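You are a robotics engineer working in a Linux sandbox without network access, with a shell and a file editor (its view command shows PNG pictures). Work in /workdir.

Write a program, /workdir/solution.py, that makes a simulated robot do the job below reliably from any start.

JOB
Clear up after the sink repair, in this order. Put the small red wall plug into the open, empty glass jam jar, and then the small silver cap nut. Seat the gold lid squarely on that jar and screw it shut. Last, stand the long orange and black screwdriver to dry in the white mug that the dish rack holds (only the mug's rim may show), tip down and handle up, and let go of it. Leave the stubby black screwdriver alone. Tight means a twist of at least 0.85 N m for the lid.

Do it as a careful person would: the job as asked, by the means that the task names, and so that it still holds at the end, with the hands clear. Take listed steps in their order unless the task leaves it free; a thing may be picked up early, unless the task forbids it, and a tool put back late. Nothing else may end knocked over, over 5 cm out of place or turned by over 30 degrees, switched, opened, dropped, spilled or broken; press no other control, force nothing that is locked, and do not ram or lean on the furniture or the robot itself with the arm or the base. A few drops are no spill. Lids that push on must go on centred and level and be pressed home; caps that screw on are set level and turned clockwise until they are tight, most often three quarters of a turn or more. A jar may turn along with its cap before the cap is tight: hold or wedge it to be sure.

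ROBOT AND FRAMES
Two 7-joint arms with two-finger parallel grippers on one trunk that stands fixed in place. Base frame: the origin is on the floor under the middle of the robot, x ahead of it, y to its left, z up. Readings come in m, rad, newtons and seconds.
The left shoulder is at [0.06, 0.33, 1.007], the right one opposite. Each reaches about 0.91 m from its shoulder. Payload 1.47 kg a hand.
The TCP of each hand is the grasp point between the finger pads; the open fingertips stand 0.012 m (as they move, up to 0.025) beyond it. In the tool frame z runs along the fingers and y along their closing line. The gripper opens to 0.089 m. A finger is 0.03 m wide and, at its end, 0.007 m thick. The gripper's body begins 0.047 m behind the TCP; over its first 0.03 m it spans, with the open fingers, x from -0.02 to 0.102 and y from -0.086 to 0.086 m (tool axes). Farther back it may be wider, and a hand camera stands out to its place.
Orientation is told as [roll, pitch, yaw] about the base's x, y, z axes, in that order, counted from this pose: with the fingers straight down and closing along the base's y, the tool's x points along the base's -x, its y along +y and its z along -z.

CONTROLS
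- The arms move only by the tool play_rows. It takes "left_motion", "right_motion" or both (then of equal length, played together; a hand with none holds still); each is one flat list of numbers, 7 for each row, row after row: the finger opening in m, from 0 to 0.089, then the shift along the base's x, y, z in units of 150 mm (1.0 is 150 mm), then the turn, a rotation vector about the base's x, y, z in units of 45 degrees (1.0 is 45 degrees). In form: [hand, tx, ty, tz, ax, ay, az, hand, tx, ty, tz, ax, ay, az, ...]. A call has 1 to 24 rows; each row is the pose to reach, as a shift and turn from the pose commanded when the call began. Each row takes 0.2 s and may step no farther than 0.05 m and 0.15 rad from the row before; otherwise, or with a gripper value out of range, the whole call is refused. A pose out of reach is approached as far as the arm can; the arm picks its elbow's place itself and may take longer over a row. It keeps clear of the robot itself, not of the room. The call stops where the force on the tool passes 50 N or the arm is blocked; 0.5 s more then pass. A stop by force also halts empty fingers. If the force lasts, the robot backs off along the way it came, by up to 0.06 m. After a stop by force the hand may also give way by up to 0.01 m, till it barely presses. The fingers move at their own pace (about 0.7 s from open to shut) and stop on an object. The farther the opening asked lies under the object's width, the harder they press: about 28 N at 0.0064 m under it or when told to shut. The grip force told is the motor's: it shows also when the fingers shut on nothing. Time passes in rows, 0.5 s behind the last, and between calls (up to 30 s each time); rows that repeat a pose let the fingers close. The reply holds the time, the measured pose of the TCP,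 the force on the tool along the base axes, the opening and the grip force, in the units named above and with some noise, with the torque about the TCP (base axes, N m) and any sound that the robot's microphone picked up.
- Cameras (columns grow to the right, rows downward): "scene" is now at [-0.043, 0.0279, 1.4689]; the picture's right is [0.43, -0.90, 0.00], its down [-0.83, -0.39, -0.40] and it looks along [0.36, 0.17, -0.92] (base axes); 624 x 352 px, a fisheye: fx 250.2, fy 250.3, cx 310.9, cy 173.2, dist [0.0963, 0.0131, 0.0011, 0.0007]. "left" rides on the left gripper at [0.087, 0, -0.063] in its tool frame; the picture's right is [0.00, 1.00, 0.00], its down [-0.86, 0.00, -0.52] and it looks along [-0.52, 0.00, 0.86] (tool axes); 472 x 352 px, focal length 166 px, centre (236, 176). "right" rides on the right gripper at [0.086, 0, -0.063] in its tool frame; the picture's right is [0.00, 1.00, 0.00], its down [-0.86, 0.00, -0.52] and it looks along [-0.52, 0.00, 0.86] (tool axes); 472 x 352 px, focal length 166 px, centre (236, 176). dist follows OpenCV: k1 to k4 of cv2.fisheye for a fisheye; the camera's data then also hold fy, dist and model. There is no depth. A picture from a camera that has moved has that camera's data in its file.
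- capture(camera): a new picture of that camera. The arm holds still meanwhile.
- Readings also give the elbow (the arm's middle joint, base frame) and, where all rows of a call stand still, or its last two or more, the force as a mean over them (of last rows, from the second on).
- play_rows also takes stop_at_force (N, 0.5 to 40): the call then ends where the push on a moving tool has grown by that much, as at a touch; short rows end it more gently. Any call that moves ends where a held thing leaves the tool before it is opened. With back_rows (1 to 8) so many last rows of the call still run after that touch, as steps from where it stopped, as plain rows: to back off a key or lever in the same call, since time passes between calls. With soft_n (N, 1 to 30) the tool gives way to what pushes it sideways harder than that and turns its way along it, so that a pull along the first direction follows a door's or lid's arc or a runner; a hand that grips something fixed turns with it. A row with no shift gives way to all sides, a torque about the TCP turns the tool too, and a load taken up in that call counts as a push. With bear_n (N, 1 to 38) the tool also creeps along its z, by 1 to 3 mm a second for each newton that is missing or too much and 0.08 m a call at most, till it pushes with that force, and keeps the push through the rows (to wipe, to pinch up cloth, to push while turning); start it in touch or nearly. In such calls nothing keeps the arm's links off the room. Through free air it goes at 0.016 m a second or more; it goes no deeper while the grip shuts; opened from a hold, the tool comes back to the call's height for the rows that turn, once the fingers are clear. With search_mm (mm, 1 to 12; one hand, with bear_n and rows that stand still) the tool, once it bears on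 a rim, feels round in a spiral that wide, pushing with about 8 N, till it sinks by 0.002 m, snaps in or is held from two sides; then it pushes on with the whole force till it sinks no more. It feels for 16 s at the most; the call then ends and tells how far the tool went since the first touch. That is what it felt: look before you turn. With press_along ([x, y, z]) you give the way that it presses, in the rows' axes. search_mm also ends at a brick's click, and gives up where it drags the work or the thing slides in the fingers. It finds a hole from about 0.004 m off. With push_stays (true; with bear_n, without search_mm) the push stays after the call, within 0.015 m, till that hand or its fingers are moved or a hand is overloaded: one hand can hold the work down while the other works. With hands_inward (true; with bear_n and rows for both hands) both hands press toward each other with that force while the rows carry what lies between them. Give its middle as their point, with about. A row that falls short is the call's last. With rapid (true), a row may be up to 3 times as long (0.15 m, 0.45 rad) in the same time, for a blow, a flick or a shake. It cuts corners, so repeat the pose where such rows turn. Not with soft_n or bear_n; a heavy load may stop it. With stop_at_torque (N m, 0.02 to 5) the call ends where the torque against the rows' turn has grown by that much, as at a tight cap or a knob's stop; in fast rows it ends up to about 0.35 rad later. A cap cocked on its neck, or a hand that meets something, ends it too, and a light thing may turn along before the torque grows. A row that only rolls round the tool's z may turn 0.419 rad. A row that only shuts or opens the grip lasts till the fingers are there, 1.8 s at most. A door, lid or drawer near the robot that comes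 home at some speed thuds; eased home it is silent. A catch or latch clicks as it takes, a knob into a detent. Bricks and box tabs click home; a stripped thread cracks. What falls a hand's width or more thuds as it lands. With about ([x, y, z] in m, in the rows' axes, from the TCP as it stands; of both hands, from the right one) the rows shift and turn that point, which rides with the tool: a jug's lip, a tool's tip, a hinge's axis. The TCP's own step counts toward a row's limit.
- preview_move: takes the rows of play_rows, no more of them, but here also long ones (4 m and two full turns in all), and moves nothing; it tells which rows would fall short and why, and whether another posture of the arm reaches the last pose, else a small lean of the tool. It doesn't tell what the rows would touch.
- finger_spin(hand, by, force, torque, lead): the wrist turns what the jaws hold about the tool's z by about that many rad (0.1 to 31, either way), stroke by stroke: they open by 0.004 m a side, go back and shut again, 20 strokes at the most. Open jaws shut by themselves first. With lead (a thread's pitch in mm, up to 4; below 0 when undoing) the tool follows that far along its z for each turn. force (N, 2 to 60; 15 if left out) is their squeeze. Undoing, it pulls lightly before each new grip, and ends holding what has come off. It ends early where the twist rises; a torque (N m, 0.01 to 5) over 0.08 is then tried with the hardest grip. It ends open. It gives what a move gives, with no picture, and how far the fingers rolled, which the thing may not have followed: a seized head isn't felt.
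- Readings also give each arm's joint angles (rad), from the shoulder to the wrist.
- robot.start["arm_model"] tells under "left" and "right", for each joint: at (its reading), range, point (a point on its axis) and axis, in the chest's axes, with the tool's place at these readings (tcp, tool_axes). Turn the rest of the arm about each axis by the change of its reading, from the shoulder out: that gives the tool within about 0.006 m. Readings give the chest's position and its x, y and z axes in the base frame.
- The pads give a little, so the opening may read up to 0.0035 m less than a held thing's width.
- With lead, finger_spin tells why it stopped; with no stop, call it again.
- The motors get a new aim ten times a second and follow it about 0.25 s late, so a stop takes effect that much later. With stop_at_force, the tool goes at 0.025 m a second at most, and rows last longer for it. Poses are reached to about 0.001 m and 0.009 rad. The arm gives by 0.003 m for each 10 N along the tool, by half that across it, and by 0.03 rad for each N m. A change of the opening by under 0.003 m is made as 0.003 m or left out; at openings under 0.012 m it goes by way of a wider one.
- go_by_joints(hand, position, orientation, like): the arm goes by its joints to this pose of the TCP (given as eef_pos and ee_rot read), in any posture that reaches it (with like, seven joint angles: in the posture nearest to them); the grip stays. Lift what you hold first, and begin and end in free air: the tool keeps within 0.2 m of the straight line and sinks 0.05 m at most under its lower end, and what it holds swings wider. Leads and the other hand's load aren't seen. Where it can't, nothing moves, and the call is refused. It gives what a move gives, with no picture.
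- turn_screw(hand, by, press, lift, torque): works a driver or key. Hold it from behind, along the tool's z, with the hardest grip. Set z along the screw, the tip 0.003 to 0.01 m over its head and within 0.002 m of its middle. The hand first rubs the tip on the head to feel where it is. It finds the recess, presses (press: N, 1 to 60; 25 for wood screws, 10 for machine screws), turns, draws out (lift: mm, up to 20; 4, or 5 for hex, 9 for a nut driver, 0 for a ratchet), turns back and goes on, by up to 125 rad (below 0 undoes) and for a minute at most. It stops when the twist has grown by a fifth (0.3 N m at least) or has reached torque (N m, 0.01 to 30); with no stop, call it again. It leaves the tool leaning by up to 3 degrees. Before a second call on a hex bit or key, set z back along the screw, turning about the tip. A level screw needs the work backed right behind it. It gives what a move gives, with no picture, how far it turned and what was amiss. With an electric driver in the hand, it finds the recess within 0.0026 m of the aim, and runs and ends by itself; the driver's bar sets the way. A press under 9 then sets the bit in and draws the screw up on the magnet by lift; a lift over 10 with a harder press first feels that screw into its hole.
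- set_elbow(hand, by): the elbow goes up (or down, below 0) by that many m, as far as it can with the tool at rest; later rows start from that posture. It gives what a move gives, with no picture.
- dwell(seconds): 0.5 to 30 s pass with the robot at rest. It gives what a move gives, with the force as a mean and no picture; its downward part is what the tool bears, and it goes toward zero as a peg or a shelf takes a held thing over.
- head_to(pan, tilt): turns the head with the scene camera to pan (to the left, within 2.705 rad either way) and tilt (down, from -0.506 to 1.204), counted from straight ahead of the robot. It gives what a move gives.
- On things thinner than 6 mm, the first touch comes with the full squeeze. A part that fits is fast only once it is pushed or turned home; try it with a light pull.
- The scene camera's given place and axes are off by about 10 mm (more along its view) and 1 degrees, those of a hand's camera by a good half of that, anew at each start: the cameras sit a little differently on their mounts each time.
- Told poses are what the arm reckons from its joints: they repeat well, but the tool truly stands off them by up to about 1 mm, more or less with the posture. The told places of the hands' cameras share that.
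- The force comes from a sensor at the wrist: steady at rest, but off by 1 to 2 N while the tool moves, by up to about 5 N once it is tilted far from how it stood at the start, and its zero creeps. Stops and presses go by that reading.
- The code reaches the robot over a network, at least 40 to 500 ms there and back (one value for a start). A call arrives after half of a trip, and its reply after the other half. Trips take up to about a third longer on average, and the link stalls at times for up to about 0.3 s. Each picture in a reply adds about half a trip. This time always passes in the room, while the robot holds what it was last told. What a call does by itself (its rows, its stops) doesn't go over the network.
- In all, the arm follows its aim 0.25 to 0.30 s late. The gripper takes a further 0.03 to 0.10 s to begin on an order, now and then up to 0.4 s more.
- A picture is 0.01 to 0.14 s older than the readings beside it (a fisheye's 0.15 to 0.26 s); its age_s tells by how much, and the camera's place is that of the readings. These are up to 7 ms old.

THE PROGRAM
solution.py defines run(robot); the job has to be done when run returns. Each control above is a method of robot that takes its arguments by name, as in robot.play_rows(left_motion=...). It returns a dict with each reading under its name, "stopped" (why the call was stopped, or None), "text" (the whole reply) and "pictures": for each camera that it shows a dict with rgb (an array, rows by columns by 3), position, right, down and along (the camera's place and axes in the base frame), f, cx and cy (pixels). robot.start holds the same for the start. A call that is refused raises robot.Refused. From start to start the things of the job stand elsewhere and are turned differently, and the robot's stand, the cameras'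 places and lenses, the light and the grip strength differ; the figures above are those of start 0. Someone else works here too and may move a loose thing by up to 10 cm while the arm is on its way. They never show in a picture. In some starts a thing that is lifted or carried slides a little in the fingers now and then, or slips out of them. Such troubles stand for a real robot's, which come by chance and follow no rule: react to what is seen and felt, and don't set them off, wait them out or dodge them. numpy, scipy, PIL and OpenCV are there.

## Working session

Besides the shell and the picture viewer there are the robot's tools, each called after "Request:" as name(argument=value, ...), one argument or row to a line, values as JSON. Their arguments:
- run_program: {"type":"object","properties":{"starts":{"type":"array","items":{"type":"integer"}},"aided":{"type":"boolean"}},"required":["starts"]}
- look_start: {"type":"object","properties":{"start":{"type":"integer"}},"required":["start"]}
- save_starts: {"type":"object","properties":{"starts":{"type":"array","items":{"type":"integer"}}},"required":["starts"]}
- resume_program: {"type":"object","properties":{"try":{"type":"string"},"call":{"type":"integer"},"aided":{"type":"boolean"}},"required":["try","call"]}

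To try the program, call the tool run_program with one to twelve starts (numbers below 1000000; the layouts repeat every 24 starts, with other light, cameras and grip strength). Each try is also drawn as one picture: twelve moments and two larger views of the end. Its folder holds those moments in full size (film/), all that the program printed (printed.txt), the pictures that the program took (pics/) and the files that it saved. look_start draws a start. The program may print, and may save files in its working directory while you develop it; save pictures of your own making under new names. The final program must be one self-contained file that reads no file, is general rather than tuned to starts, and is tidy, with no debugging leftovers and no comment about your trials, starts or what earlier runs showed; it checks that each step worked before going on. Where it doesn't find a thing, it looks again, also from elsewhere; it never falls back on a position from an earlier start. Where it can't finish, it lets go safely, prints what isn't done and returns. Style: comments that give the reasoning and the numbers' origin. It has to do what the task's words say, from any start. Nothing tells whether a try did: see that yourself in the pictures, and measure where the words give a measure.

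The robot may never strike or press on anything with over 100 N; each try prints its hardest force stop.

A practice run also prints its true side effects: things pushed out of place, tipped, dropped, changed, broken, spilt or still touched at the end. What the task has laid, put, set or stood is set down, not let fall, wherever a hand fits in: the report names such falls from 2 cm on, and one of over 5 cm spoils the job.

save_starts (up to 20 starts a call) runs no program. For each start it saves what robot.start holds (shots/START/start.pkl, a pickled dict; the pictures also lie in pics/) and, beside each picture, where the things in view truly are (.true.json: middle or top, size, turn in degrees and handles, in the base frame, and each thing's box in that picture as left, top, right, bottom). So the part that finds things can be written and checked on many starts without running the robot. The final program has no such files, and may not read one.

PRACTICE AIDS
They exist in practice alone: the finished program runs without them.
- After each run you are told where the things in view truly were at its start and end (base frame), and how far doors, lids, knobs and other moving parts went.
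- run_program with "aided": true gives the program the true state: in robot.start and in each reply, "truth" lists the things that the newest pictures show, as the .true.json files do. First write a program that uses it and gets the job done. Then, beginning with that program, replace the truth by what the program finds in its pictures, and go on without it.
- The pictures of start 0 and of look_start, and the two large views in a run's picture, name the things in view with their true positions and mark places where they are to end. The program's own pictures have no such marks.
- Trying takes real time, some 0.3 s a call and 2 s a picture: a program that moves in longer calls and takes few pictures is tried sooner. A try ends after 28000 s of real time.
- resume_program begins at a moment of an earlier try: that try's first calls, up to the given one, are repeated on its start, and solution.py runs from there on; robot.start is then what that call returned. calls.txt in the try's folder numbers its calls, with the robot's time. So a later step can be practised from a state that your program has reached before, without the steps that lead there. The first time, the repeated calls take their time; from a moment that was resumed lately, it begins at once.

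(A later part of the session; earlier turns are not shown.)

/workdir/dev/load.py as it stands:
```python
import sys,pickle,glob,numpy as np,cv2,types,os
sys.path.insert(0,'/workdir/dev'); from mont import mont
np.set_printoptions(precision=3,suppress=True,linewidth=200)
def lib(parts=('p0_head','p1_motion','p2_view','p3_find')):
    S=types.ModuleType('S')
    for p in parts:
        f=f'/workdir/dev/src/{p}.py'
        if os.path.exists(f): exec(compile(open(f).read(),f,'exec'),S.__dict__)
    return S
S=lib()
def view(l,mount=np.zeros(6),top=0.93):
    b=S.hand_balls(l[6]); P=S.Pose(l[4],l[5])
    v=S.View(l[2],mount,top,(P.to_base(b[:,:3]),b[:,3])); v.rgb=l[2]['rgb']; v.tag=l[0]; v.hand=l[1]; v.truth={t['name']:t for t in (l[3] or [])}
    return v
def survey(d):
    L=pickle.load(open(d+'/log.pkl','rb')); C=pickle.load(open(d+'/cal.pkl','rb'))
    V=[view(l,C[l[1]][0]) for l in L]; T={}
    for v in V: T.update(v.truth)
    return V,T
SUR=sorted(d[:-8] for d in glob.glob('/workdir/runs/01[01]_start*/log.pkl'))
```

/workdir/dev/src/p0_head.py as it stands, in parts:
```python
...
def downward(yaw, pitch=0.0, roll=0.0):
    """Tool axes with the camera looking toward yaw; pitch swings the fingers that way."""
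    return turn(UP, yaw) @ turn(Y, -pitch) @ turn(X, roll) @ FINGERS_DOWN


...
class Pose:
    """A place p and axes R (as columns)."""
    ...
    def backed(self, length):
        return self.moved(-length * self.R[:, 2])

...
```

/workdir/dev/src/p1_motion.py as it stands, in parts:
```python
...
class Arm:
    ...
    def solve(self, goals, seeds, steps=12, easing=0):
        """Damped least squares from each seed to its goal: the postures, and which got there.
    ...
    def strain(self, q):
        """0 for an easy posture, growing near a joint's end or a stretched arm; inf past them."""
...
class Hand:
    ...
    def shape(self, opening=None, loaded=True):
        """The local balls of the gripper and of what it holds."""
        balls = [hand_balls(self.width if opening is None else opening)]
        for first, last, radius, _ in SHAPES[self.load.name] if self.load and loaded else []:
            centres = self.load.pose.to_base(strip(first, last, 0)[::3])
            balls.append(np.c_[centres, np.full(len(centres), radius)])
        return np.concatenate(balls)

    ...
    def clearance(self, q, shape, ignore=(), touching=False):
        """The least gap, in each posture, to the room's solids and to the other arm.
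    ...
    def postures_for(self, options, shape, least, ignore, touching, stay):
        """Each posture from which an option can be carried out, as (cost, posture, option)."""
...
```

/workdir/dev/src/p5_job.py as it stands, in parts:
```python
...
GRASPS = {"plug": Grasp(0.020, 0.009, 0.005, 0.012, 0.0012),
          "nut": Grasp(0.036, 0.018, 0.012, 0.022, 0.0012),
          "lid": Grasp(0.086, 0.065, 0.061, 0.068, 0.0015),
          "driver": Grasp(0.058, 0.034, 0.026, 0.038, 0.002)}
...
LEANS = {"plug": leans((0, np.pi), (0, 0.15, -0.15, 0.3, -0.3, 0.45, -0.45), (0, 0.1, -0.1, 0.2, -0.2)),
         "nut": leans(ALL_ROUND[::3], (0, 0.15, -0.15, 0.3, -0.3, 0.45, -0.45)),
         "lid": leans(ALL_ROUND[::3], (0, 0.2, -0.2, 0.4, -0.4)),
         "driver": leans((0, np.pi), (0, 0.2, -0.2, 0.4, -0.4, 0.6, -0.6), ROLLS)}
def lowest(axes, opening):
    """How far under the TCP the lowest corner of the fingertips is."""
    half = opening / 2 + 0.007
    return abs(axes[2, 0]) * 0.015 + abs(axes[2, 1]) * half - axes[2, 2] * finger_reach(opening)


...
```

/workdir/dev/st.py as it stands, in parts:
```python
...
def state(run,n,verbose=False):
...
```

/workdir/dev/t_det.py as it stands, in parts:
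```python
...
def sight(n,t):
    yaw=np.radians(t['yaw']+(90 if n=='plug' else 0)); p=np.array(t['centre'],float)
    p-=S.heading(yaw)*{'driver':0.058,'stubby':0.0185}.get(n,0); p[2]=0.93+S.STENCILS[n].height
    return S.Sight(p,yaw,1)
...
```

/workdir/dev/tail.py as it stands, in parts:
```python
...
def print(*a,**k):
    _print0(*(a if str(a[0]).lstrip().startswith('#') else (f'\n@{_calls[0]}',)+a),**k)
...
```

View /workdir/runs/021_start0/film.png

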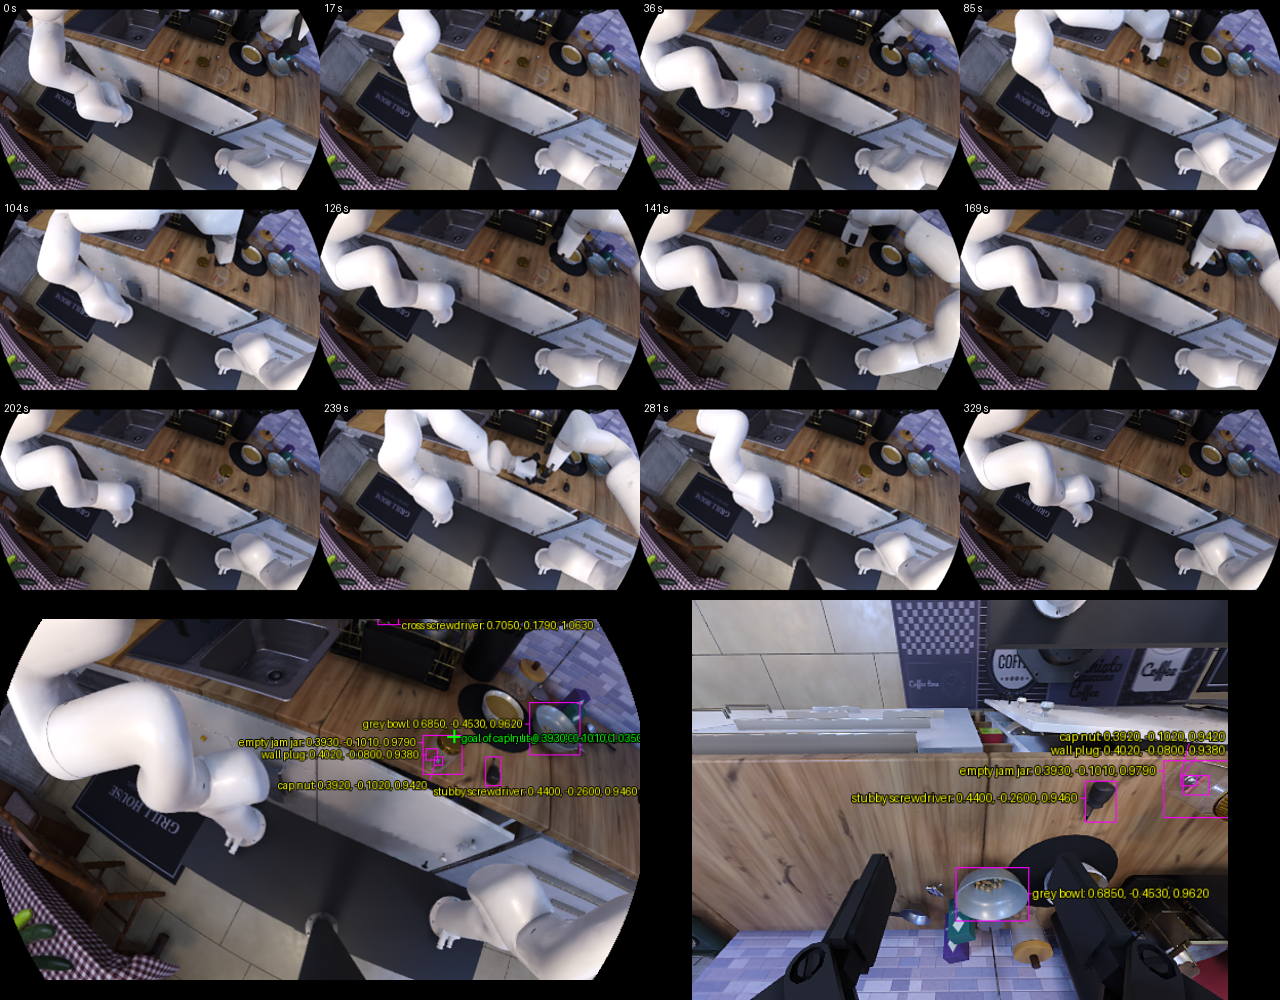

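Request:
run_program(
  starts=[2,13,4,5,10,15,18,21],
  aided=true,
)

```text
start 2: the program ran to its end; ended at 448 s after 245 calls; force stops 0; side effects: none; picture: runs/022_start2/film.png
truly, at the start (base frame, m): wall plug middle [0.665, -0.168, 0.935], turned -18.0 degrees; empty jam jar middle [0.534, -0.262, 0.979], turned 20.0 degrees; cap nut middle [0.488, -0.007, 0.938], turned 162.0 degrees; cross screwdriver middle [0.658, -0.017, 0.945], turned -94.0 degrees; lid middle [0.57, -0.09, 0.937], turned 0.0 degrees; stubby screwdriver middle [0.54, -0.36, 0.946], turned 0.0 degrees
truly, at the end (base frame, m): empty jam jar middle [0.534, -0.26, 0.979], turned 21.0 degrees; cross screwdriver middle [0.803, 0.082, 1.061], turned 31.0 degrees; stubby screwdriver middle [0.54, -0.36, 0.946], turned 0.0 degrees; lid middle [0.534, -0.26, 1.024], turned -104.0 degrees
truly, parts that move: sink tap spout turns from 0 (shut) to 60 (open) degrees: 0 at the start, 0 to 0 on the way, 0 at the end; sink tap lever turns from 0 (shut) to 40 (open) degrees: 0 at the start, 0 to 0 on the way, 0 at the end; glass wall cupboard flap turns from 0 (shut) to 85 (open) degrees: 0 at the start, 0 to 0 on the way, 0 at the end

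start 13: the program ran to its end; ended at 365 s after 200 calls; force stops 0; side effects: none; picture: runs/022_start13/film.png
truly, at the start (base frame, m): wall plug middle [0.423, 0.072, 0.935], turned -145.0 degrees; empty jam jar middle [0.516, -0.209, 0.979], turned -8.0 degrees; cap nut middle [0.588, -0.099, 0.938], turned -31.0 degrees; cross screwdriver middle [0.533, 0.155, 0.945], turned 164.0 degrees; lid middle [0.52, -0.04, 0.937], turned 0.0 degrees; stubby screwdriver middle [0.49, -0.31, 0.946], turned 0.0 degrees
truly, at the end (base frame, m): wall plug middle [0.535, -0.198, 0.938], turned -146.0 degrees; empty jam jar middle [0.517, -0.21, 0.979], turned -8.0 degrees; cap nut middle [0.5, -0.224, 0.942], turned -52.0 degrees; cross screwdriver middle [0.761, 0.132, 1.061], turned 22.0 degrees; stubby screwdriver middle [0.49, -0.31, 0.946], turned 0.0 degrees; lid middle [0.517, -0.21, 1.024], turned -134.0 degrees
truly, parts that move: glass wall cupboard flap turns from 0 (shut) to 85 (open) degrees: 0 at the start, 0 to 0 on the way, 0 at the end; sink tap spout turns from 0 (shut) to 60 (open) degrees: 0 at the start, 0 to 0 on the way, 0 at the end; sink tap lever turns from 0 (shut) to 40 (open) degrees: 0 at the start, 0 to 0 on the way, 0 at the end

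start 4: the program ran to its end; ended at 509 s after 255 calls; force stops 0; side effects: none; picture: runs/022_start4/film.png
truly, at the start (base frame, m): wall plug middle [0.48, -0.149, 0.935], turned -100.0 degrees; empty jam jar middle [0.564, -0.176, 0.979], turned -121.0 degrees; cap nut middle [0.653, 0.051, 0.938], turned -152.0 degrees; cross screwdriver middle [0.574, 0.153, 0.945], turned 165.0 degrees; lid middle [0.57, -0.04, 0.937], turned 0.0 degrees
truly, at the end (base frame, m): wall plug middle [0.558, -0.179, 0.938], turned 6.0 degrees; empty jam jar middle [0.56, -0.173, 0.979], turned -138.0 degrees; cap nut middle [0.581, -0.163, 0.942], turned 10.0 degrees; cross screwdriver middle [0.801, 0.131, 1.064], turned 46.0 degrees; stubby screwdriver middle [0.54, -0.31, 0.946], turned 0.0 degrees; lid middle [0.56, -0.173, 1.024], turned -160.0 degrees
truly, parts that move: sink tap spout turns from 0 (shut) to 60 (open) degrees: 0 at the start, 0 to 0 on the way, 0 at the end; sink tap lever turns from 0 (shut) to 40 (open) degrees: 0 at the start, 0 to 0 on the way, 0 at the end; glass wall cupboard flap turns from 0 (shut) to 85 (open) degrees: 0 at the start, 0 to 0 on the way, 0 at the end

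start 5: the program ran to its end; ended at 341 s after 176 calls; force stops 0; side effects: none; picture: runs/022_start5/film.png
truly, at the start (base frame, m): wall plug middle [0.537, 0.035, 0.935], turned -145.0 degrees; empty jam jar middle [0.476, -0.216, 0.979], turned 96.0 degrees; cap nut middle [0.586, 0.142, 0.938], turned -27.0 degrees; cross screwdriver middle [0.43, 0.123, 0.945], turned -81.0 degrees; stubby screwdriver middle [0.49, -0.31, 0.946], turned 0.0 degrees; lid middle [0.52, -0.04, 0.937], turned 0.0 degrees
truly, at the end (base frame, m): wall plug middle [0.466, -0.198, 0.938], turned 37.0 degrees; empty jam jar middle [0.475, -0.216, 0.979], turned 96.0 degrees; cap nut middle [0.48, -0.221, 0.942], turned -153.0 degrees; cross screwdriver middle [0.754, 0.132, 1.06], turned 30.0 degrees; stubby screwdriver middle [0.49, -0.31, 0.946], turned 0.0 degrees; lid middle [0.475, -0.216, 1.024], turned -102.0 degrees
truly, parts that move: glass wall cupboard flap turns from 0 (shut) to 85 (open) degrees: 0 at the start, 0 to 0 on the way, 0 at the end; sink tap spout turns from 0 (shut) to 60 (open) degrees: 0 at the start, 0 to 0 on the way, 0 at the end; sink tap lever turns from 0 (shut) to 40 (open) degrees: 0 at the start, 0 to 0 on the way, 0 at the end

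start 10: the program ran to its end; ended at 322 s after 184 calls; force stops 0; side effects: none; picture: runs/022_start10/film.png
truly, at the start (base frame, m): wall plug middle [0.464, -0.033, 0.935], turned -169.0 degrees; empty jam jar middle [0.431, -0.165, 0.979], turned 8.0 degrees; cap nut middle [0.599, 0.054, 0.938], turned -65.0 degrees; cross screwdriver middle [0.531, 0.157, 0.945], turned 8.0 degrees; lid middle [0.52, -0.04, 0.937], turned 0.0 degrees; stubby screwdriver middle [0.49, -0.31, 0.946], turned 0.0 degrees
truly, at the end (base frame, m): wall plug middle [0.415, -0.162, 0.938], turned 178.0 degrees; empty jam jar middle [0.431, -0.166, 0.979], turned 8.0 degrees; cap nut middle [0.431, -0.165, 0.942], turned -79.0 degrees; cross screwdriver middle [0.755, 0.131, 1.063], turned 25.0 degrees; stubby screwdriver middle [0.49, -0.31, 0.946], turned 0.0 degrees; lid middle [0.431, -0.166, 1.024], turned -106.0 degrees
truly, parts that move: glass wall cupboard flap turns from 0 (shut) to 85 (open) degrees: 0 at the start, 0 to 0 on the way, 0 at the end; sink tap spout turns from 0 (shut) to 60 (open) degrees: 0 at the start, 0 to 0 on the way, 0 at the end; sink tap lever turns from 0 (shut) to 40 (open) degrees: 0 at the start, 0 to 0 on the way, 0 at the end

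start 15: the program ran to its end; ended at 388 s after 209 calls; force stops 0; side effects: none; picture: runs/022_start15/film.png
truly, at the start (base frame, m): wall plug middle [0.596, -0.115, 0.935], turned 148.0 degrees; empty jam jar middle [0.512, -0.219, 0.979], turned 30.0 degrees; cross screwdriver middle [0.57, 0.14, 0.945], turned 0.0 degrees
truly, at the end (base frame, m): wall plug middle [0.497, -0.225, 0.938], turned -8.0 degrees; empty jam jar middle [0.513, -0.22, 0.979], turned 29.0 degrees; cap nut middle [0.512, -0.214, 0.942], turned -12.0 degrees; cross screwdriver middle [0.811, 0.13, 1.063], turned 16.0 degrees; stubby screwdriver middle [0.54, -0.31, 0.946], turned 0.0 degrees; lid middle [0.513, -0.22, 1.024], turned -134.0 degrees
truly, parts that move: sink tap spout turns from 0 (shut) to 60 (open) degrees: 0 at the start, 0 to 0 on the way, 0 at the end; sink tap lever turns from 0 (shut) to 40 (open) degrees: 0 at the start, 0 to 0 on the way, 0 at the end; glass wall cupboard flap turns from 0 (shut) to 85 (open) degrees: 0 at the start, 0 to 0 on the way, 0 at the end

start 18: the program ran to its end; ended at 318 s after 180 calls; force stops 0; side effects: none; picture: runs/022_start18/film.png
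truly, at the start (base frame, m): wall plug middle [0.382, 0.096, 0.935], turned -147.0 degrees; empty jam jar middle [0.446, -0.214, 0.979], turned -174.0 degrees; cap nut middle [0.541, -0.126, 0.938], turned -145.0 degrees; cross screwdriver middle [0.369, -0.102, 0.945], turned 89.0 degrees; stubby screwdriver middle [0.44, -0.36, 0.946], turned 0.0 degrees; lid middle [0.47, -0.09, 0.937], turned 0.0 degrees; mug middle [0.737, 0.114, 1.005], turned 100.0 degrees; dip bowl middle [0.655, -0.355, 0.96], turned 0.0 degrees
truly, at the end (base frame, m): wall plug middle [0.459, -0.213, 0.938], turned 83.0 degrees; empty jam jar middle [0.446, -0.215, 0.979], turned -174.0 degrees; cap nut middle [0.45, -0.232, 0.942], turned -174.0 degrees; cross screwdriver middle [0.71, 0.081, 1.063], turned 16.0 degrees; stubby screwdriver middle [0.44, -0.36, 0.946], turned 0.0 degrees; lid middle [0.446, -0.215, 1.024], turned -135.0 degrees; grey bowl middle [0.685, -0.553, 0.962], turned 0.0 degrees; dip bowl middle [0.655, -0.355, 0.96], turned 0.0 degrees
truly, parts that move: sink tap spout turns from 0 (shut) to 60 (open) degrees: 0 at the start, 0 to 0 on the way, 0 at the end; glass wall cupboard flap turns from 0 (shut) to 85 (open) degrees: 0 at the start, 0 to 0 on the way, 0 at the end; sink tap lever turns from 0 (shut) to 40 (open) degrees: 0 at the start, 0 to 0 on the way, 0 at the end

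start 21: the program ran to its end; ended at 474 s after 266 calls; force stops 0; side effects: none; picture: runs/022_start21/film.png
truly, at the start (base frame, m): wall plug middle [0.528, 0.03, 0.935], turned -106.0 degrees; empty jam jar middle [0.512, -0.174, 0.979], turned 15.0 degrees; cap nut middle [0.629, 0.072, 0.938], turned 168.0 degrees; cross screwdriver middle [0.52, 0.14, 0.945], turned 0.0 degrees; stubby screwdriver middle [0.49, -0.31, 0.946], turned 0.0 degrees; lid middle [0.52, -0.04, 0.937], turned 0.0 degrees
truly, at the end (base frame, m): wall plug middle [0.497, -0.189, 0.938], turned -129.0 degrees; empty jam jar middle [0.513, -0.172, 0.979], turned 8.0 degrees; cap nut middle [0.532, -0.168, 0.942], turned -56.0 degrees; cross screwdriver middle [0.746, 0.127, 1.066], turned 68.0 degrees; stubby screwdriver middle [0.49, -0.31, 0.946], turned 0.0 degrees; lid middle [0.513, -0.172, 1.024], turned -143.0 degrees
truly, parts that move: glass wall cupboard flap turns from 0 (shut) to 85 (open) degrees: 0 at the start, 0 to 0 on the way, 0 at the end; sink tap spout turns from 0 (shut) to 60 (open) degrees: 0 at the start, 0 to 0 on the way, 0 at the end; sink tap lever turns from 0 (shut) to 40 (open) degrees: 0 at the start, 0 to 0 on the way, 0 at the end
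```

```bash
cd /workdir; for s in 2 13 4 5 10 15 18 21; do echo "=== $s"; grep -v -e '^$' -e 'cpu' runs/022_start$s/out.txt | grep -v -e "^#[0-9]* held" -e "^   #[0-9]* posture off 0\.[0-2]" | cut -c1-220; done
```

```text
=== 2
  ~take -1.5#41 held l plug [ 3. -0. -1.] tilt 16 w 0.0073
#49 true l plug [0.536, -0.264, 0.988] -> [0.535, -0.259, 0.938] yaw 77.0 tilt 150
  ~take -1.1   #58 play_rows stopped in row 6 (right hand): the held thing left the tool; the commanded pose is now the measured one []
@58 Trying to put the cap nut into the jar: the nut slipped out of the fingers.
#61 true ap nut [0.488, -0.007, 0.938] -> [0.53, -0.009, 0.938] yaw 77.0 tilt 97
  ~take -0.1#76 held ap nut [-0.  2. -2.] tilt 102 w 0.0192
#84 true ap nut [0.533, -0.263, 1.005] -> [0.529, -0.285, 0.942] yaw -48.0 tilt 0
  ~take -0.0#95 held lid [1. 1. 1.] tilt 1 w 0.0648
  ~lower_lid -9.4  ~lower_lid -9.7  ~lower_lid 0.4#110 true lid [0.534, -0.202, 1.086] -> [0.534, -0.26, 1.025] yaw 0.0 tilt 0
  ~lid_is_seated 0.4
@122 Trying to screw the lid tight: go_by_joints was refused: it found no way there; nothing moved.
@165 grip 28.1 .06 .04 | .05 .03 | .20 .38 .50 .63 .76 .89 | .59 .92 1.01 |
@173 The lid was tightened with 1.01 N m.
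   #174 posture off 0.49 [ 2.15  -1.037 -1.09   1.532 -1.463  1.345  0.873]
   #175 posture off 0.57 [ 2.6   -1.29  -1.24   1.283 -1.779  1.068  0.453]
#176 true lid [0.534, -0.26, 1.025] -> [0.534, -0.26, 1.024] yaw -104.0 tilt 0
  ~take 1.0   #186 play_rows stopped in row 5 (left hand): the held thing left the tool; the commanded pose is now the measured one []
@186 Trying to stand the screwdriver in the mug: the driver slipped out of the fingers.
#189 true driver [0.658, -0.017, 0.945] -> [0.683, -0.008, 0.938] yaw -97.0 tilt 157
  ~take 1.2   #205 go_by_joints stopped (right hand): the held thing left the tool; the commanded pose is now the measured one []
@205 Trying to stand the screwdriver in the mug: the driver slipped out of the fingers.
#207 true driver [0.683, -0.008, 0.938] -> [0.582, 0.034, 0.943] yaw -59.0 tilt 79
  ~take 0.1   #218 play_rows stopped in row 6 (left hand): the held thing left the tool; the commanded pose is now the measured one []
@218 Trying to stand the screwdriver in the mug: the driver slipped out of the fingers.
#221 true driver [0.582, 0.034, 0.943] -> [0.554, 0.045, 0.945] yaw -58.0 tilt 22
  ~take 0.1  ~stand_driver 3.7  ~stand_driver 0.9#243 true driver [0.554, 0.045, 0.945] -> [0.803, 0.082, 1.061] yaw 31.0 tilt 102
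@245 All steps are done.
=== 13
  ~take -1.5#43 held l plug [ 1.  1. -1.] tilt 1 w 0.0077
#51 true l plug [0.515, -0.21, 0.993] -> [0.521, -0.206, 0.938] yaw -153.0 tilt 30
  ~take -0.0#62 held ap nut [-1. -1. -2.] tilt 2 w 0.0192
#70 true l plug [0.521, -0.206, 0.938] -> [0.534, -0.198, 0.938] yaw -146.0 tilt 30
#70 true ap nut [0.516, -0.208, 1.005] -> [0.498, -0.224, 0.942] yaw -49.0 tilt 97
  ~take 0.2#82 held lid [ 0. -1.  2.] tilt 0 w 0.0639
  ~lower_lid 0.6#91 true lid [0.456, -0.209, 1.086] -> [0.516, -0.209, 1.025] yaw -29.0 tilt 0
  ~lid_is_seated 0.4
@136 grip 23.6 .00 .06 | .05 .05 | .26 .41 .52 .65 .77 .90 | .89 1.00 |
@143 The lid was tightened with 1.00 N m.
#146 true lid [0.517, -0.21, 1.025] -> [0.517, -0.21, 1.024] yaw -134.0 tilt 0
  ~take -0.3   #156 play_rows stopped in row 6 (left hand): the held thing left the tool; the commanded pose is now the measured one []
@156 Trying to stand the screwdriver in the mug: the driver slipped out of the fingers.
#159 true driver [0.533, 0.155, 0.945] -> [0.537, 0.158, 0.945] yaw 162.0 tilt 22
  ~take -0.2  ~lay_down 0.0#178 true driver [0.537, 0.158, 0.945] -> [0.543, 0.117, 0.945] yaw 59.0 tilt 22
  ~take 0.1  ~stand_driver -0.4  ~stand_driver -0.7#199 true driver [0.543, 0.117, 0.945] -> [0.761, 0.132, 1.061] yaw 22.0 tilt 85
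@200 All steps are done.
=== 4
  ~take -2.2#44 held l plug [2. 0. 0.] tilt 8 w 0.0073
   #48 play_rows None ['heard: thud']
#52 true l plug [0.562, -0.173, 0.991] -> [0.564, -0.184, 0.938] yaw 19.0 tilt 150
  ~take 0.4   #62 play_rows stopped in row 4 (right hand): the held thing left the tool; the commanded pose is now the measured one []
@62 Trying to put the cap nut into the jar: the nut slipped out of the fingers.
#66 true ap nut [0.653, 0.051, 0.938] -> [0.64, 0.034, 0.938] yaw -161.0 tilt 0
  ~take 0.2   #79 play_rows stopped in row 6 (right hand): the held thing left the tool; the commanded pose is now the measured one []
@79 Trying to put the cap nut into the jar: the nut slipped out of the fingers.
#82 true ap nut [0.64, 0.034, 0.938] -> [0.631, 0.017, 0.938] yaw -153.0 tilt 0
  ~take 0.3   #95 play_rows stopped in row 6 (right hand): the held thing left the tool; the commanded pose is now the measured one []
@95 Trying to put the cap nut into the jar: the nut slipped out of the fingers.
#98 true ap nut [0.631, 0.017, 0.938] -> [0.675, -0.05, 0.938] yaw 173.0 tilt 0
  ~take 0.0#113 held ap nut [-0. -0. -2.] tilt 17 w 0.0155
#121 true ap nut [0.564, -0.177, 0.997] -> [0.582, -0.159, 0.942] yaw 29.0 tilt 97
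  ~take 0.1#134 held lid [2. 0. 1.] tilt 1 w 0.0645
  ~lower_lid 0.5#143 true lid [0.564, -0.235, 1.086] -> [0.564, -0.174, 1.025] yaw -34.0 tilt 0
  ~lid_is_seated 0.5
@196 grip 27.2 .05 .04 .04 | .07 .29 .41 .54 .59 .63 .72 | .75 .91 .99 .97 .78 .74 .60 .42 .60 1.10 |
   #204 posture off 0.32 [ 1.642 -1.271 -0.5    1.586 -0.978  2.557  2.335]
@204 The lid was tightened with 1.10 N m.
   #205 posture off 0.74 [ 2.162 -1.074 -0.969  1.509 -1.483  1.441  1.277]
#207 true am jar [0.564, -0.173, 0.979] -> [0.56, -0.173, 0.979] yaw -138.0 tilt 0
#207 true ap nut [0.582, -0.158, 0.942] -> [0.581, -0.163, 0.942] yaw 10.0 tilt 97
#207 true lid [0.564, -0.173, 1.025] -> [0.56, -0.173, 1.024] yaw -160.0 tilt 0
  ~take -1.1  ~lay_down 0.0#234 true driver [0.574, 0.153, 0.945] -> [0.59, 0.121, 0.945] yaw 61.0 tilt 0
  ~take 1.0  ~stand_driver -3.9  ~stand_driver -0.4#253 true driver [0.59, 0.121, 0.945] -> [0.801, 0.131, 1.064] yaw 46.0 tilt 96
@255 All steps are done.
=== 5
  ~take -0.1#41 held l plug [-0.  1. -1.] tilt 18 w 0.0076
#49 true l plug [0.476, -0.216, 0.988] -> [0.467, -0.198, 0.938] yaw 37.0 tilt 90
  ~take -0.0#61 held ap nut [ 1.  1. -3.] tilt 11 w 0.0167
#69 true ap nut [0.479, -0.219, 1.008] -> [0.481, -0.221, 0.942] yaw -153.0 tilt 0
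  ~take -0.6#82 held lid [2. 0. 2.] tilt 1 w 0.0644
  ~lower_lid -9.9  ~lower_lid -9.8  ~lower_lid 0.5#97 true lid [0.507, -0.164, 1.086] -> [0.475, -0.216, 1.025] yaw 0.0 tilt 0
  ~lid_is_seated 0.4
@142 grip 27.9 .06 .05 | .06 .06 | .19 .40 .47 .54 .71 .82 | .81 1.00 |
@149 The lid was tightened with 1.00 N m.
#151 true lid [0.475, -0.216, 1.025] -> [0.475, -0.216, 1.024] yaw -102.0 tilt 0
  ~take 0.5  ~stand_driver 3.6  ~stand_driver 1.8#174 true driver [0.43, 0.123, 0.945] -> [0.754, 0.132, 1.06] yaw 30.0 tilt 103
@176 All steps are done.
=== 10
  ~take -1.1#43 held l plug [-0. -0. -0.] tilt 2 w 0.0081
#51 true l plug [0.431, -0.164, 0.994] -> [0.415, -0.162, 0.938] yaw 177.0 tilt 30
  ~take -0.2
@61 Trying to put the cap nut into the jar: the fingers closed to 0 mm, which is not the nut.
#64 true ap nut [0.599, 0.054, 0.938] -> [0.604, -0.025, 0.938] yaw -65.0 tilt 0
  ~take 0.1#76 held ap nut [-2. -0. -2.] tilt 9 w 0.0185
#84 true ap nut [0.432, -0.164, 1.003] -> [0.431, -0.164, 0.942] yaw -79.0 tilt 0
  ~take 0.0#95 held lid [ 1. -0.  2.] tilt 0 w 0.0648
  ~lower_lid 0.5#104 true lid [0.431, -0.106, 1.086] -> [0.432, -0.166, 1.025] yaw 0.0 tilt 0
  ~lid_is_seated 0.3
@151 grip 27.6 .06 .06 | .07 .06 | .30 .44 .56 .64 .69 .82 | .71 .98 1.00 |
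@158 The lid was tightened with 1.00 N m.
#161 true lid [0.431, -0.166, 1.025] -> [0.431, -0.166, 1.024] yaw -106.0 tilt 0
  ~take 0.1  ~stand_driver -1.4  ~stand_driver -2.6#183 true driver [0.531, 0.157, 0.945] -> [0.755, 0.131, 1.063] yaw 25.0 tilt 93
@184 All steps are done.
=== 15
  ~take -1.3#43 held l plug [ 2. -1.  0.] tilt 2 w 0.0081
#51 true l plug [0.512, -0.22, 0.993] -> [0.499, -0.226, 0.938] yaw -17.0 tilt 30
  ~take 0.4#62 held ap nut [-2.  0. -1.] tilt 17 w 0.0155
#70 true l plug [0.499, -0.226, 0.938] -> [0.495, -0.224, 0.938] yaw -8.0 tilt 30
#70 true ap nut [0.515, -0.22, 0.997] -> [0.511, -0.213, 0.942] yaw -13.0 tilt 0
  ~take 0.0#83 held lid [1. 0. 1.] tilt 1 w 0.0639
  ~lower_lid -9.4  ~lower_lid -9.8  ~lower_lid 0.8#98 true lid [0.543, -0.269, 1.086] -> [0.513, -0.22, 1.025] yaw -30.0 tilt 0
  ~lid_is_seated 0.0
@142 grip 27.7 .04 .02 .05 | .06 .20 .43 .53 .66 .79 .85 | .77 1.00 |
   #150 posture off 0.42 [ 1.641 -1.273 -0.5    1.588 -0.979  2.557  2.335]
@150 The lid was tightened with 1.00 N m.
   #152 posture off 0.31 [ 2.449 -1.204 -1.339  1.343 -1.597  0.952  0.405]
#153 true lid [0.513, -0.22, 1.025] -> [0.513, -0.22, 1.024] yaw -134.0 tilt 0
  ~take -0.9   #166 play_rows stopped in row 4 (left hand): the held thing left the tool; the commanded pose is now the measured one []
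@166 Trying to stand the screwdriver in the mug: the driver slipped out of the fingers.
#168 true driver [0.57, 0.14, 0.945] -> [0.68, 0.084, 0.938] yaw -100.0 tilt 173
   #169 posture off 0.66 [ 1.701 -1.297 -0.463  1.574 -1.005  2.608  0.283]
  ~take 2.1   #180 go_by_joints stopped (right hand): the held thing left the tool; the commanded pose is now the measured one []
@180 Trying to stand the screwdriver in the mug: the driver slipped out of the fingers.
#182 true driver [0.68, 0.084, 0.938] -> [0.596, 0.06, 0.938] yaw -61.0 tilt 173
  ~take 0.3
@194 Trying to stand the screwdriver in the mug: go_by_joints was refused: it found no way there; nothing moved.
  ~stand_driver 3.1  ~stand_driver -1.9#207 true driver [0.596, 0.06, 0.938] -> [0.811, 0.13, 1.063] yaw 16.0 tilt 71
   #208 posture off 0.41 [ 1.818 -1.113 -0.689  1.608 -1.644  1.894  1.633]
   #209 posture off 0.55 [ 1.648 -1.274 -0.496  1.584 -0.982  2.563  1.642]
@209 All steps are done.
=== 18
  ~take -0.5#41 held l plug [-0.  1. -0.] tilt 28 w 0.0084
#49 true l plug [0.446, -0.213, 0.985] -> [0.458, -0.213, 0.938] yaw 82.0 tilt 30
  ~take -1.0#60 held ap nut [-0. -0. -1.] tilt 0 w 0.0192
#68 true ap nut [0.445, -0.213, 1.006] -> [0.449, -0.232, 0.942] yaw -174.0 tilt 97
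  ~take -0.0#79 held lid [ 1. -0.  1.] tilt 0 w 0.0644
  ~lower_lid 0.3#88 true lid [0.445, -0.155, 1.086] -> [0.446, -0.215, 1.025] yaw -30.0 tilt 0
  ~lid_is_seated 0.6
@134 grip 25.4 .03 .06 | .06 .06 | .29 .35 .54 .67 .79 .94 | .81 1.01 |
@141 The lid was tightened with 1.01 N m.
#144 true lid [0.446, -0.215, 1.025] -> [0.446, -0.215, 1.024] yaw -135.0 tilt 0
  ~take -11.8
@150 Trying to stand the screwdriver in the mug: the fingers did not come down to the counter round the driver.
#153 true driver [0.369, -0.102, 0.945] -> [0.407, -0.065, 0.945] yaw 88.0 tilt 22
  ~take 1.1  ~stand_driver -0.3  ~stand_driver -0.8#179 true driver [0.407, -0.065, 0.945] -> [0.71, 0.081, 1.063] yaw 16.0 tilt 80
@180 All steps are done.
=== 21
  ~take -1.4
@39 Trying to put the wall plug into the jar: the fingers closed to 4 mm, which is not the plug.
  ~take 0.1
@51 Trying to put the wall plug into the jar: the fingers closed to 0 mm, which is not the plug.
#54 true l plug [0.529, 0.031, 0.934] -> [0.532, 0.048, 0.934] yaw -92.0 tilt 30
  ~take 0.6
@63 Trying to put the wall plug into the jar: the fingers closed to 0 mm, which is not the plug.
#66 true l plug [0.532, 0.048, 0.934] -> [0.537, 0.055, 0.934] yaw 171.0 tilt 90
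  ~take -0.1
@75 Trying to put the wall plug into the jar: the fingers closed to 0 mm, which is not the plug.
#78 true l plug [0.537, 0.055, 0.934] -> [0.546, 0.043, 0.934] yaw -117.0 tilt 30
  ~take 0.2
@87 Trying to put the wall plug into the jar: the fingers closed to 0 mm, which is not the plug.
#90 true l plug [0.546, 0.043, 0.934] -> [0.558, 0.044, 0.934] yaw 161.0 tilt 90
  ~take 0.4#101 held l plug [ 1.  1. -0.] tilt 97 w 0.0087
#109 true l plug [0.51, -0.18, 0.997] -> [0.511, -0.182, 0.938] yaw -142.0 tilt 30
  ~take -0.0
@121 Trying to put the cap nut into the jar: go_by_joints was refused: it found no way there; nothing moved.
@122 Trying to put the cap nut into the jar: go_by_joints was refused: it found no way there; nothing moved.
  ~lay_down 0.2#132 true ap nut [0.629, 0.072, 0.938] -> [0.467, 0.028, 0.938] yaw -43.0 tilt 0
  ~take -0.6#140 held ap nut [ 0.  1. -2.] tilt 0 w 0.0167
#148 true l plug [0.511, -0.182, 0.938] -> [0.498, -0.193, 0.938] yaw -122.0 tilt 30
#148 true ap nut [0.512, -0.174, 1.002] -> [0.531, -0.168, 0.942] yaw -49.0 tilt 97
  ~take 0.2#160 held lid [ 1. -0.  2.] tilt 0 w 0.064
  ~lower_lid 0.4#169 true lid [0.452, -0.174, 1.086] -> [0.513, -0.175, 1.025] yaw -30.0 tilt 0
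  ~lid_is_seated 0.2
@216 grip 23.3 .05 .05 | .06 .06 | .26 .42 .52 .67 .79 .83 | .71 .63 .93 1.00 |
@223 The lid was tightened with 1.00 N m.
#226 true l plug [0.499, -0.194, 0.938] -> [0.497, -0.189, 0.938] yaw -129.0 tilt 30
#226 true am jar [0.513, -0.175, 0.979] -> [0.513, -0.172, 0.979] yaw 8.0 tilt 0
#229 true lid [0.513, -0.175, 1.025] -> [0.513, -0.172, 1.024] yaw -143.0 tilt 0
  ~take 0.4
@235 Trying to stand the screwdriver in the mug: the fingers closed to 0 mm, which is not the driver.
#239 true driver [0.52, 0.14, 0.945] -> [0.505, 0.216, 0.945] yaw 1.0 tilt 22
  ~take 0.0  ~stand_driver -1.9  ~stand_driver -7.9#264 true driver [0.505, 0.216, 0.945] -> [0.746, 0.127, 1.066] yaw 68.0 tilt 91
@266 All steps are done.
```

```bash
cd /workdir; cat dev/calls.py dev/st.py dev/mkres.py dev/pics.py; python3 dev/calls.py runs/022_start21 30 66
```

```text
import pickle,sys,numpy as np
np.set_printoptions(precision=4,suppress=True,linewidth=220)
C=pickle.load(open(sys.argv[1]+'/calls.pkl','rb')); a,b=int(sys.argv[2]),int(sys.argv[3])
for n,c,k,r in C:
    if a<=n<=b:
        hs=[k['hand']] if 'hand' in k else [h for h in('left','right') if h+'_motion' in k] or ['left']
        for h in hs:
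            ex={x:y for x,y in k.items() if 'motion' not in x and x not in('hand','position','orientation','like')}
            m=k.get(h+'_motion'); 
            print(n,'%.0fs'%r['time'],c[:4],h[0],(len(m)//7,round(m[-7],4)) if m else '',ex or '',np.array(r[h+'_eef_pos']),np.round(r[h+'_ee_rot'],2),'F',np.round(r[h+'_force'],1),'M',np.round(r[h+'_moment'],2),'w',r[h+'_grip_width'],r[h+'_finger_force'],(r['stopped'] or '')[:25])
"""restore a logged state offline with the kinematic robot"""
import sys; sys.path.insert(0,'/workdir/dev')
from load import *
from fake import Fake
def state(run,n,verbose=False):
    S=lib(sorted(f[:-3] for f in os.listdir('/workdir/dev/src') if f.endswith('.py')))
    ST=pickle.load(open(f'/workdir/runs/{run}/state.pkl','rb')); k=max(k for k in ST if k<=n); st=ST[k]
    C={c[0]:c[3] for c in pickle.load(open(f'/workdir/runs/{run}/calls.pkl','rb'))}
    R=Fake(S,0,verbose); R.start.update(st['start']); R.start.update(C[k]); R.cur=dict(R.start)
    chest=S.Pose(R.start['chest position'],np.transpose(R.start['chest axes'])); R.arm={h:S.Arm(R.start['arm_model'][h],chest) for h in('left','right')}
    s=S.Room(R); s.top,s.mug,s.loose,s.surveyed=st['top'],st['mug'],st['loose'],True
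    s.things={k:S.Sight(*t) for k,t in st['things'].items()}
    for h in (s.left,s.right):
        h.mount,h.asked,l=st['hands'][h.name]; h.load=l and S.Load(l[0],S.Pose(l[1],l[2]),l[3])
    return S,R,s
"""mkres.py RUN CALL script.py : solution = parts + tail + saved state + script (defines go(room))"""
import sys,pickle,base64,os
run,n,script=sys.argv[1],int(sys.argv[2]),sys.argv[3]
ST=pickle.load(open(f'/workdir/runs/{run}/state.pkl','rb')); st=ST[max(k for k in ST if k<=n)]
os.system('/workdir/dev/build.sh >/dev/null')
with open('/workdir/solution.py','a') as f:
    f.write(open(script).read())
    f.write(f"\nimport base64\ndef _run0(robot):\n    go(_restore(robot,pickle.loads(base64.b64decode({base64.b64encode(pickle.dumps(st))!r})),{n}))\n")
import pickle,sys,numpy as np,cv2
L=pickle.load(open(sys.argv[1]+'/log.pkl','rb')); want=[int(a) for a in sys.argv[2].split(',')]; cols=int(sys.argv[3]) if len(sys.argv)>3 else 3; sc=float(sys.argv[4]) if len(sys.argv)>4 else 1
ims=[]
for l in L:
    if l[9] in want:
        im=cv2.resize(np.ascontiguousarray(l[2]['rgb'][...,::-1]),None,fx=sc,fy=sc,interpolation=cv2.INTER_CUBIC); cv2.putText(im,f'{l[9]} {l[0]} {l[1]}',(4,14),0,0.5,(0,255,255),1); ims.append(im)
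while len(ims)%cols: ims.append(ims[0]*0)
cv2.imwrite('/tmp/p.png',np.vstack([np.hstack(ims[i:i+cols]) for i in range(0,len(ims),cols)]))
print([(l[9],l[0]) for l in L if l[0] not in('calibrate','find_mug')])
31 69s go_b r   [0.5235 0.0086 1.0411] [-0.2  -0.    2.92] F [ 0.  -0.4  0. ] M [ 0.05 -0.02  0.  ] w 0.0887 0.0 
32 70s play r (1, 0.02)  [0.5231 0.0091 1.0415] [-0.2  -0.    2.92] F [-0.2  0.2 -0.3] M [-0.02 -0.03  0.  ] w 0.0196 0.0 
34 72s play r (1, 0.02)  [0.5231 0.0089 1.0414] [-0.2  0.   2.9] F [-0.1  0.2  0.1] M [-0.02 -0.03  0.  ] w 0.0196 0.0 
35 76s play r (9, 0.02) {'stop_at_force': 3.0} [0.5273 0.0241 0.9614] [-0.2  -0.    2.89] F [-0.1  0.6  0. ] M [-0.09 -0.02  0.  ] w 0.0196 0.0 
36 78s play r (10, 0.02) {'stop_at_force': 3.0} [0.5276 0.0257 0.9582] [-0.2  -0.    2.89] F [0.  0.4 0. ] M [-0.06  0.    0.  ] w 0.0196 0.0 stopped in row 7 (right h
37 79s play r (1, 0.02)  [0.5269 0.0247 0.9591] [-0.21  0.01  2.9 ] F [-0.2  0.5 -0.1] M [-0.07 -0.03 -0.01] w 0.0196 0.1 
38 80s play r (1, 0.0)  [0.5268 0.0256 0.9613] [-0.21  0.01  2.9 ] F [-0.4  0.1  2.6] M [-0.01 -0.04 -0.01] w 0.004 25.6 
39 81s play r (1, 0.02)  [0.5272 0.0253 0.959 ] [-0.21  0.    2.9 ] F [-0.1  0.7 -0.1] M [-0.09 -0.02  0.  ] w 0.0199 0.0 
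40 82s play r (6, 0.02)  [0.5234 0.009  1.0417] [-0.2   0.01  2.89] F [ 0.   0.1 -0.2] M [ 0.   -0.01  0.01] w 0.0199 0.0 
41 84s go_b r   [0.4883 0.007  1.1536] [ 0.    0.5  -2.62] F [-0.3  0.7 -0.2] M [-0.08 -0.06 -0.06] w 0.0199 0.0 
43 90s go_b r   [0.5232 0.0098 1.0422] [ 0.2   0.   -0.24] F [-0.6  0.3 -0.5] M [-0.03 -0.09  0.  ] w 0.0199 0.0 
44 91s play r (1, 0.02)  [0.5229 0.0103 1.0427] [ 0.2   0.   -0.24] F [-0.6  0.6 -0.2] M [-0.08 -0.09 -0.01] w 0.0199 0.1 
46 92s play r (1, 0.02)  [0.5248 0.0094 1.0424] [ 0.2   0.   -0.24] F [-0.4  0.3 -0.1] M [-0.04 -0.07 -0.01] w 0.0199 0.0 
47 96s play r (8, 0.02) {'stop_at_force': 3.0} [0.5271 0.0249 0.9639] [ 0.2  -0.   -0.24] F [-0.5  0.3 -0.1] M [-0.04 -0.08 -0.01] w 0.0199 0.1 
48 98s play r (10, 0.02) {'stop_at_force': 3.0} [0.5281 0.0262 0.9582] [ 0.2  -0.   -0.24] F [-0.5  0.3  0.4] M [-0.03 -0.03  0.  ] w 0.0199 0.1 stopped in row 8 (right h
49 99s play r (1, 0.02)  [0.5282 0.0258 0.959 ] [ 0.2   0.   -0.24] F [-0.3  0.7 -0.7] M [-0.07 -0.06 -0.01] w 0.0199 0.0 
50 100s play r (1, 0.0)  [0.5281 0.0259 0.9611] [ 0.2   0.   -0.24] F [-1.5 -0.1  3.2] M [-0.06 -0.09 -0.02] w 0.0 22.5 
51 102s play r (1, 0.02)  [0.5282 0.0253 0.9595] [ 0.2   0.   -0.24] F [-0.3  0.3 -0.2] M [-0.03 -0.04  0.  ] w 0.0199 0.2 
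52 103s play r (6, 0.02)  [0.5245 0.01   1.0424] [ 0.2   0.   -0.24] F [-0.2  0.4 -0.3] M [-0.05 -0.04 -0.01] w 0.0199 0.1 
53 106s go_b r   [ 0.5288 -0.0154  1.1535] [ 0.    0.5  -1.57] F [-0.2  0.4 -0.7] M [ 0.   -0.05 -0.03] w 0.0199 0.0 
55 110s go_b r   [0.4995 0.0262 1.0415] [ 0.2  -0.3  -0.03] F [-0.2  0.4 -0.2] M [-0.03 -0.05 -0.02] w 0.0199 0.0 
56 110s play r (1, 0.02)  [0.4993 0.0263 1.0417] [ 0.2  -0.3  -0.03] F [-0.2  0.3  0. ] M [-0.03 -0.04 -0.01] w 0.0199 0.1 
58 112s play r (1, 0.02)  [0.5013 0.0224 1.0424] [ 0.2  -0.3   0.06] F [ 0.   0.7 -0.1] M [-0.08 -0.03 -0.02] w 0.0199 0.1 
59 116s play r (9, 0.02) {'stop_at_force': 3.0} [0.5238 0.0391 0.9675] [ 0.2  -0.3   0.07] F [-0.4  0.3 -0.3] M [-0.01 -0.08 -0.01] w 0.0199 0.0 
60 118s play r (11, 0.02) {'stop_at_force': 3.0} [0.5267 0.041  0.9612] [ 0.2  -0.3   0.06] F [-0.3  0.1 -0.2] M [-0.02 -0.08 -0.01] w 0.0199 0.6 stopped in row 8 (right h
61 119s play r (1, 0.02)  [0.5248 0.0406 0.9621] [ 0.2  -0.3   0.06] F [-0.6  0.5 -0.3] M [-0.05 -0.11 -0.02] w 0.0199 0.0 
62 120s play r (1, 0.0)  [0.5248 0.0406 0.9621] [ 0.2  -0.3   0.06] F [ 0.   0.9 -0.4] M [-0.1  -0.03 -0.03] w 0.0 23.1 
63 121s play r (1, 0.02)  [0.5248 0.0406 0.9621] [ 0.2  -0.3   0.06] F [-0.2  1.  -0.5] M [-0.11 -0.06 -0.04] w 0.0199 0.0 
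64 123s play r (6, 0.02)  [0.5021 0.0212 1.0423] [ 0.2  -0.3   0.06] F [-0.6  0.8 -0.6] M [-0.07 -0.12 -0.04] w 0.0199 0.1 
65 125s go_b r   [0.5338 0.001  1.1533] [ 0.    0.5  -1.57] F [-0.1  0.5 -0.5] M [-0.02 -0.03 -0.01] w 0.0199 0.1 
```

```bash
cd /workdir; cat > /tmp/d1.py <<'E'
import sys; sys.path.insert(0,'/workdir/dev')
from st import *
np.set_printoptions(precision=3,suppress=True,linewidth=200)
S,R,room=state('022_start21',29)
print({k:(t.p,round(t.yaw,2),round(t.score,2)) for k,t in room.things.items()})
h=room.right; print(h.posture, room.left.pose.p)
name='plug'; grasp=S.GRASPS[name]; sight=room.things[name]
for cost,yaw,pitch,roll in sorted(S.LEANS[name])[:16]:
    axes=S.downward(sight.yaw+yaw,pitch,roll)
    z=room.top+grasp.gap+max(S.lowest(axes,grasp.opening),S.lowest(axes,grasp.closed))
    pose=S.Pose(sight.p+axes[:,2]*(z-sight.p[2])/axes[2,2],axes)
    f=h.postures_for([(cost,[pose.backed(.085),pose])],h.shape(grasp.opening),0.003,[name],True,False)
    if f:
        c,q,_=min(f,key=lambda e:e[0]); q2=h.arm.solve([pose],q[None])[0]
        print(round(cost,2),round(yaw,2),pitch,roll,'total',round(c,2),'strain',h.arm.strain(q[None]),h.arm.strain(q2),'gap',h.clearance(q2,h.shape(grasp.opening),[name],True),q)
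    else: print(cost,yaw,pitch,roll,None)
E
python3 /tmp/d1.py
```

```text
{}
[ 2.456 -0.934 -1.093  1.475 -0.99   2.082  2.325] [0.33  0.52  1.199]Traceback (most recent call last):
  File "/tmp/d1.py", line 7, in <module>
    name='plug'; grasp=S.GRASPS[name]; sight=room.things[name]
                                             ~~~~~~~~~~~^^^^^^
KeyError: 'plug'
```

```bash
cd /workdir; for p in "2 118 123" "15 190 196" "21 116 124"; do set -- $p; echo == $1; python3 dev/calls.py runs/022_start$1 $2 $3; sed -n "$2,$3p" runs/022_start$1/calls.txt | cut -c1-300; done
```

```text
== 2
119 217s go_b r   [ 0.3298 -0.5198  1.2004] [-0. -0. -0.] F [ 0.1 -0.3 -1. ] M [0.04 0.01 0.  ] w 0.04 0.0 
120 218s play l (1, 0.089)  [0.3307 0.5192 1.2003] [ 0.   0.  -0.7] F [-0.5  0.3  0.3] M [-0.05 -0.05  0.  ] w 0.0887 0.0 
121 221s go_b l   [0.5832 0.3415 1.1657] [ 0.52  0.82 -1.39] F [-0.5  0.2 -0.1] M [-0.02 -0.03 -0.11] w 0.0887 0.0 
123 223s go_b l   [0.3298 0.5197 1.2   ] [ 0. -0.  0.] F [-0.2  0.4 -0.2] M [-0.06 -0.01  0.  ] w 0.0887 0.1 
118 214.4 s capture
119 216.8 s go_by_joints
120 218.4 s play_rows
121 220.9 s go_by_joints
122 223.2 s go_by_joints
123 226.2 s go_by_joints
== 15
190 348s play l (1, 0.058)  [0.5697 0.1126 0.9591] [-0.   -0.17 -1.05] F [-0.2  0.3  0.4] M [-0.01 -0.02 -0.02] w 0.058 0.0 
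191 349s play l (1, 0.0)  [0.5697 0.1124 0.9593] [-0.   -0.17 -1.05] F [-0.2  0.3  0.7] M [-0.04 -0.03 -0.01] w 0.0341 28.5 
192 351s play l (6, 0.0)  [0.5624 0.1251 1.0426] [-0.   -0.17 -1.06] F [-0.4  0.1 -0.3] M [ 0.06 -0.03  0.  ] w 0.0335 27.9 
193 355s go_b l   [0.5269 0.1241 1.0595] [ 0.3   0.42 -1.59] F [-0.2  0.1  0.2] M [-0.03 -0.01 -0.01] w 0.0335 27.6 
195 360s go_b l   [0.6103 0.0205 1.1307] [0.04 1.4  3.14] F [ 1.6  0.1 -0.3] M [ 0.05  0.13 -0.05] w 0.0335 27.5 
196 361s play l (4, 0.0)  [0.6092 0.0192 1.2814] [0.05 1.4  3.14] F [ 1.1 -0.4 -0.6] M [0.07 0.07 0.02] w 0.0335 27.2 
190 348.1 s play_rows
191 349.4 s play_rows
192 351.3 s play_rows
193 354.8 s go_by_joints
194 359.6 s go_by_joints
195 361.1 s play_rows
196 363.2 s play_rows
== 21
116 222s play l (9, 0.036) {'stop_at_force': 3.0} [0.6231 0.0709 0.9621] [-0.   -0.15  0.  ] F [-0.3 -0.4 -0.6] M [ 0.06 -0.07  0.04] w 0.0359 0.1 
117 224s play l (11, 0.036) {'stop_at_force': 3.0} [0.6242 0.07   0.9562] [-0.   -0.15  0.  ] F [-0.7 -0.2  0.1] M [ 0.09 -0.11  0.04] w 0.0365 0.1 stopped in row 8 (left ha
118 225s play l (1, 0.036)  [0.6234 0.0711 0.9583] [ 0.   -0.14 -0.  ] F [-0.4  0.  -0.6] M [ 0.01 -0.09  0.03] w 0.0359 0.1 
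119 226s play l (1, 0.0)  [0.6235 0.0711 0.9584] [ 0.   -0.14 -0.  ] F [-0.5 -0.2 -0.4] M [ 0.03 -0.1   0.03] w 0.0181 27.7 
120 228s play l (6, 0.0)  [0.6122 0.0705 1.0424] [ 0.   -0.15 -0.  ] F [-0.4 -0.6 -0.8] M [ 0.09 -0.08  0.05] w 0.0181 28.0 
123 233s go_b l   [0.4701 0.0264 1.0189] [ 0.   -0.15  2.62] F [-0.3 -0.4 -0.6] M [ 0.09 -0.05  0.01] w 0.0181 27.7 
124 236s play l (5, 0.0) {'stop_at_force': 3.0} [0.4702 0.0263 0.9779] [ 0.   -0.15  2.62] F [-0.5 -0.2 -0.5] M [ 0.05 -0.07  0.02] w 0.0181 28.2 
116 221.6 s play_rows
117 223.8 s play_rows
118 224.6 s play_rows
119 225.7 s play_rows
120 227.5 s play_rows
121 233.4 s go_by_joints
122 235.7 s play_rows
123 239.8 s play_rows
124 240.8 s play_rows
```

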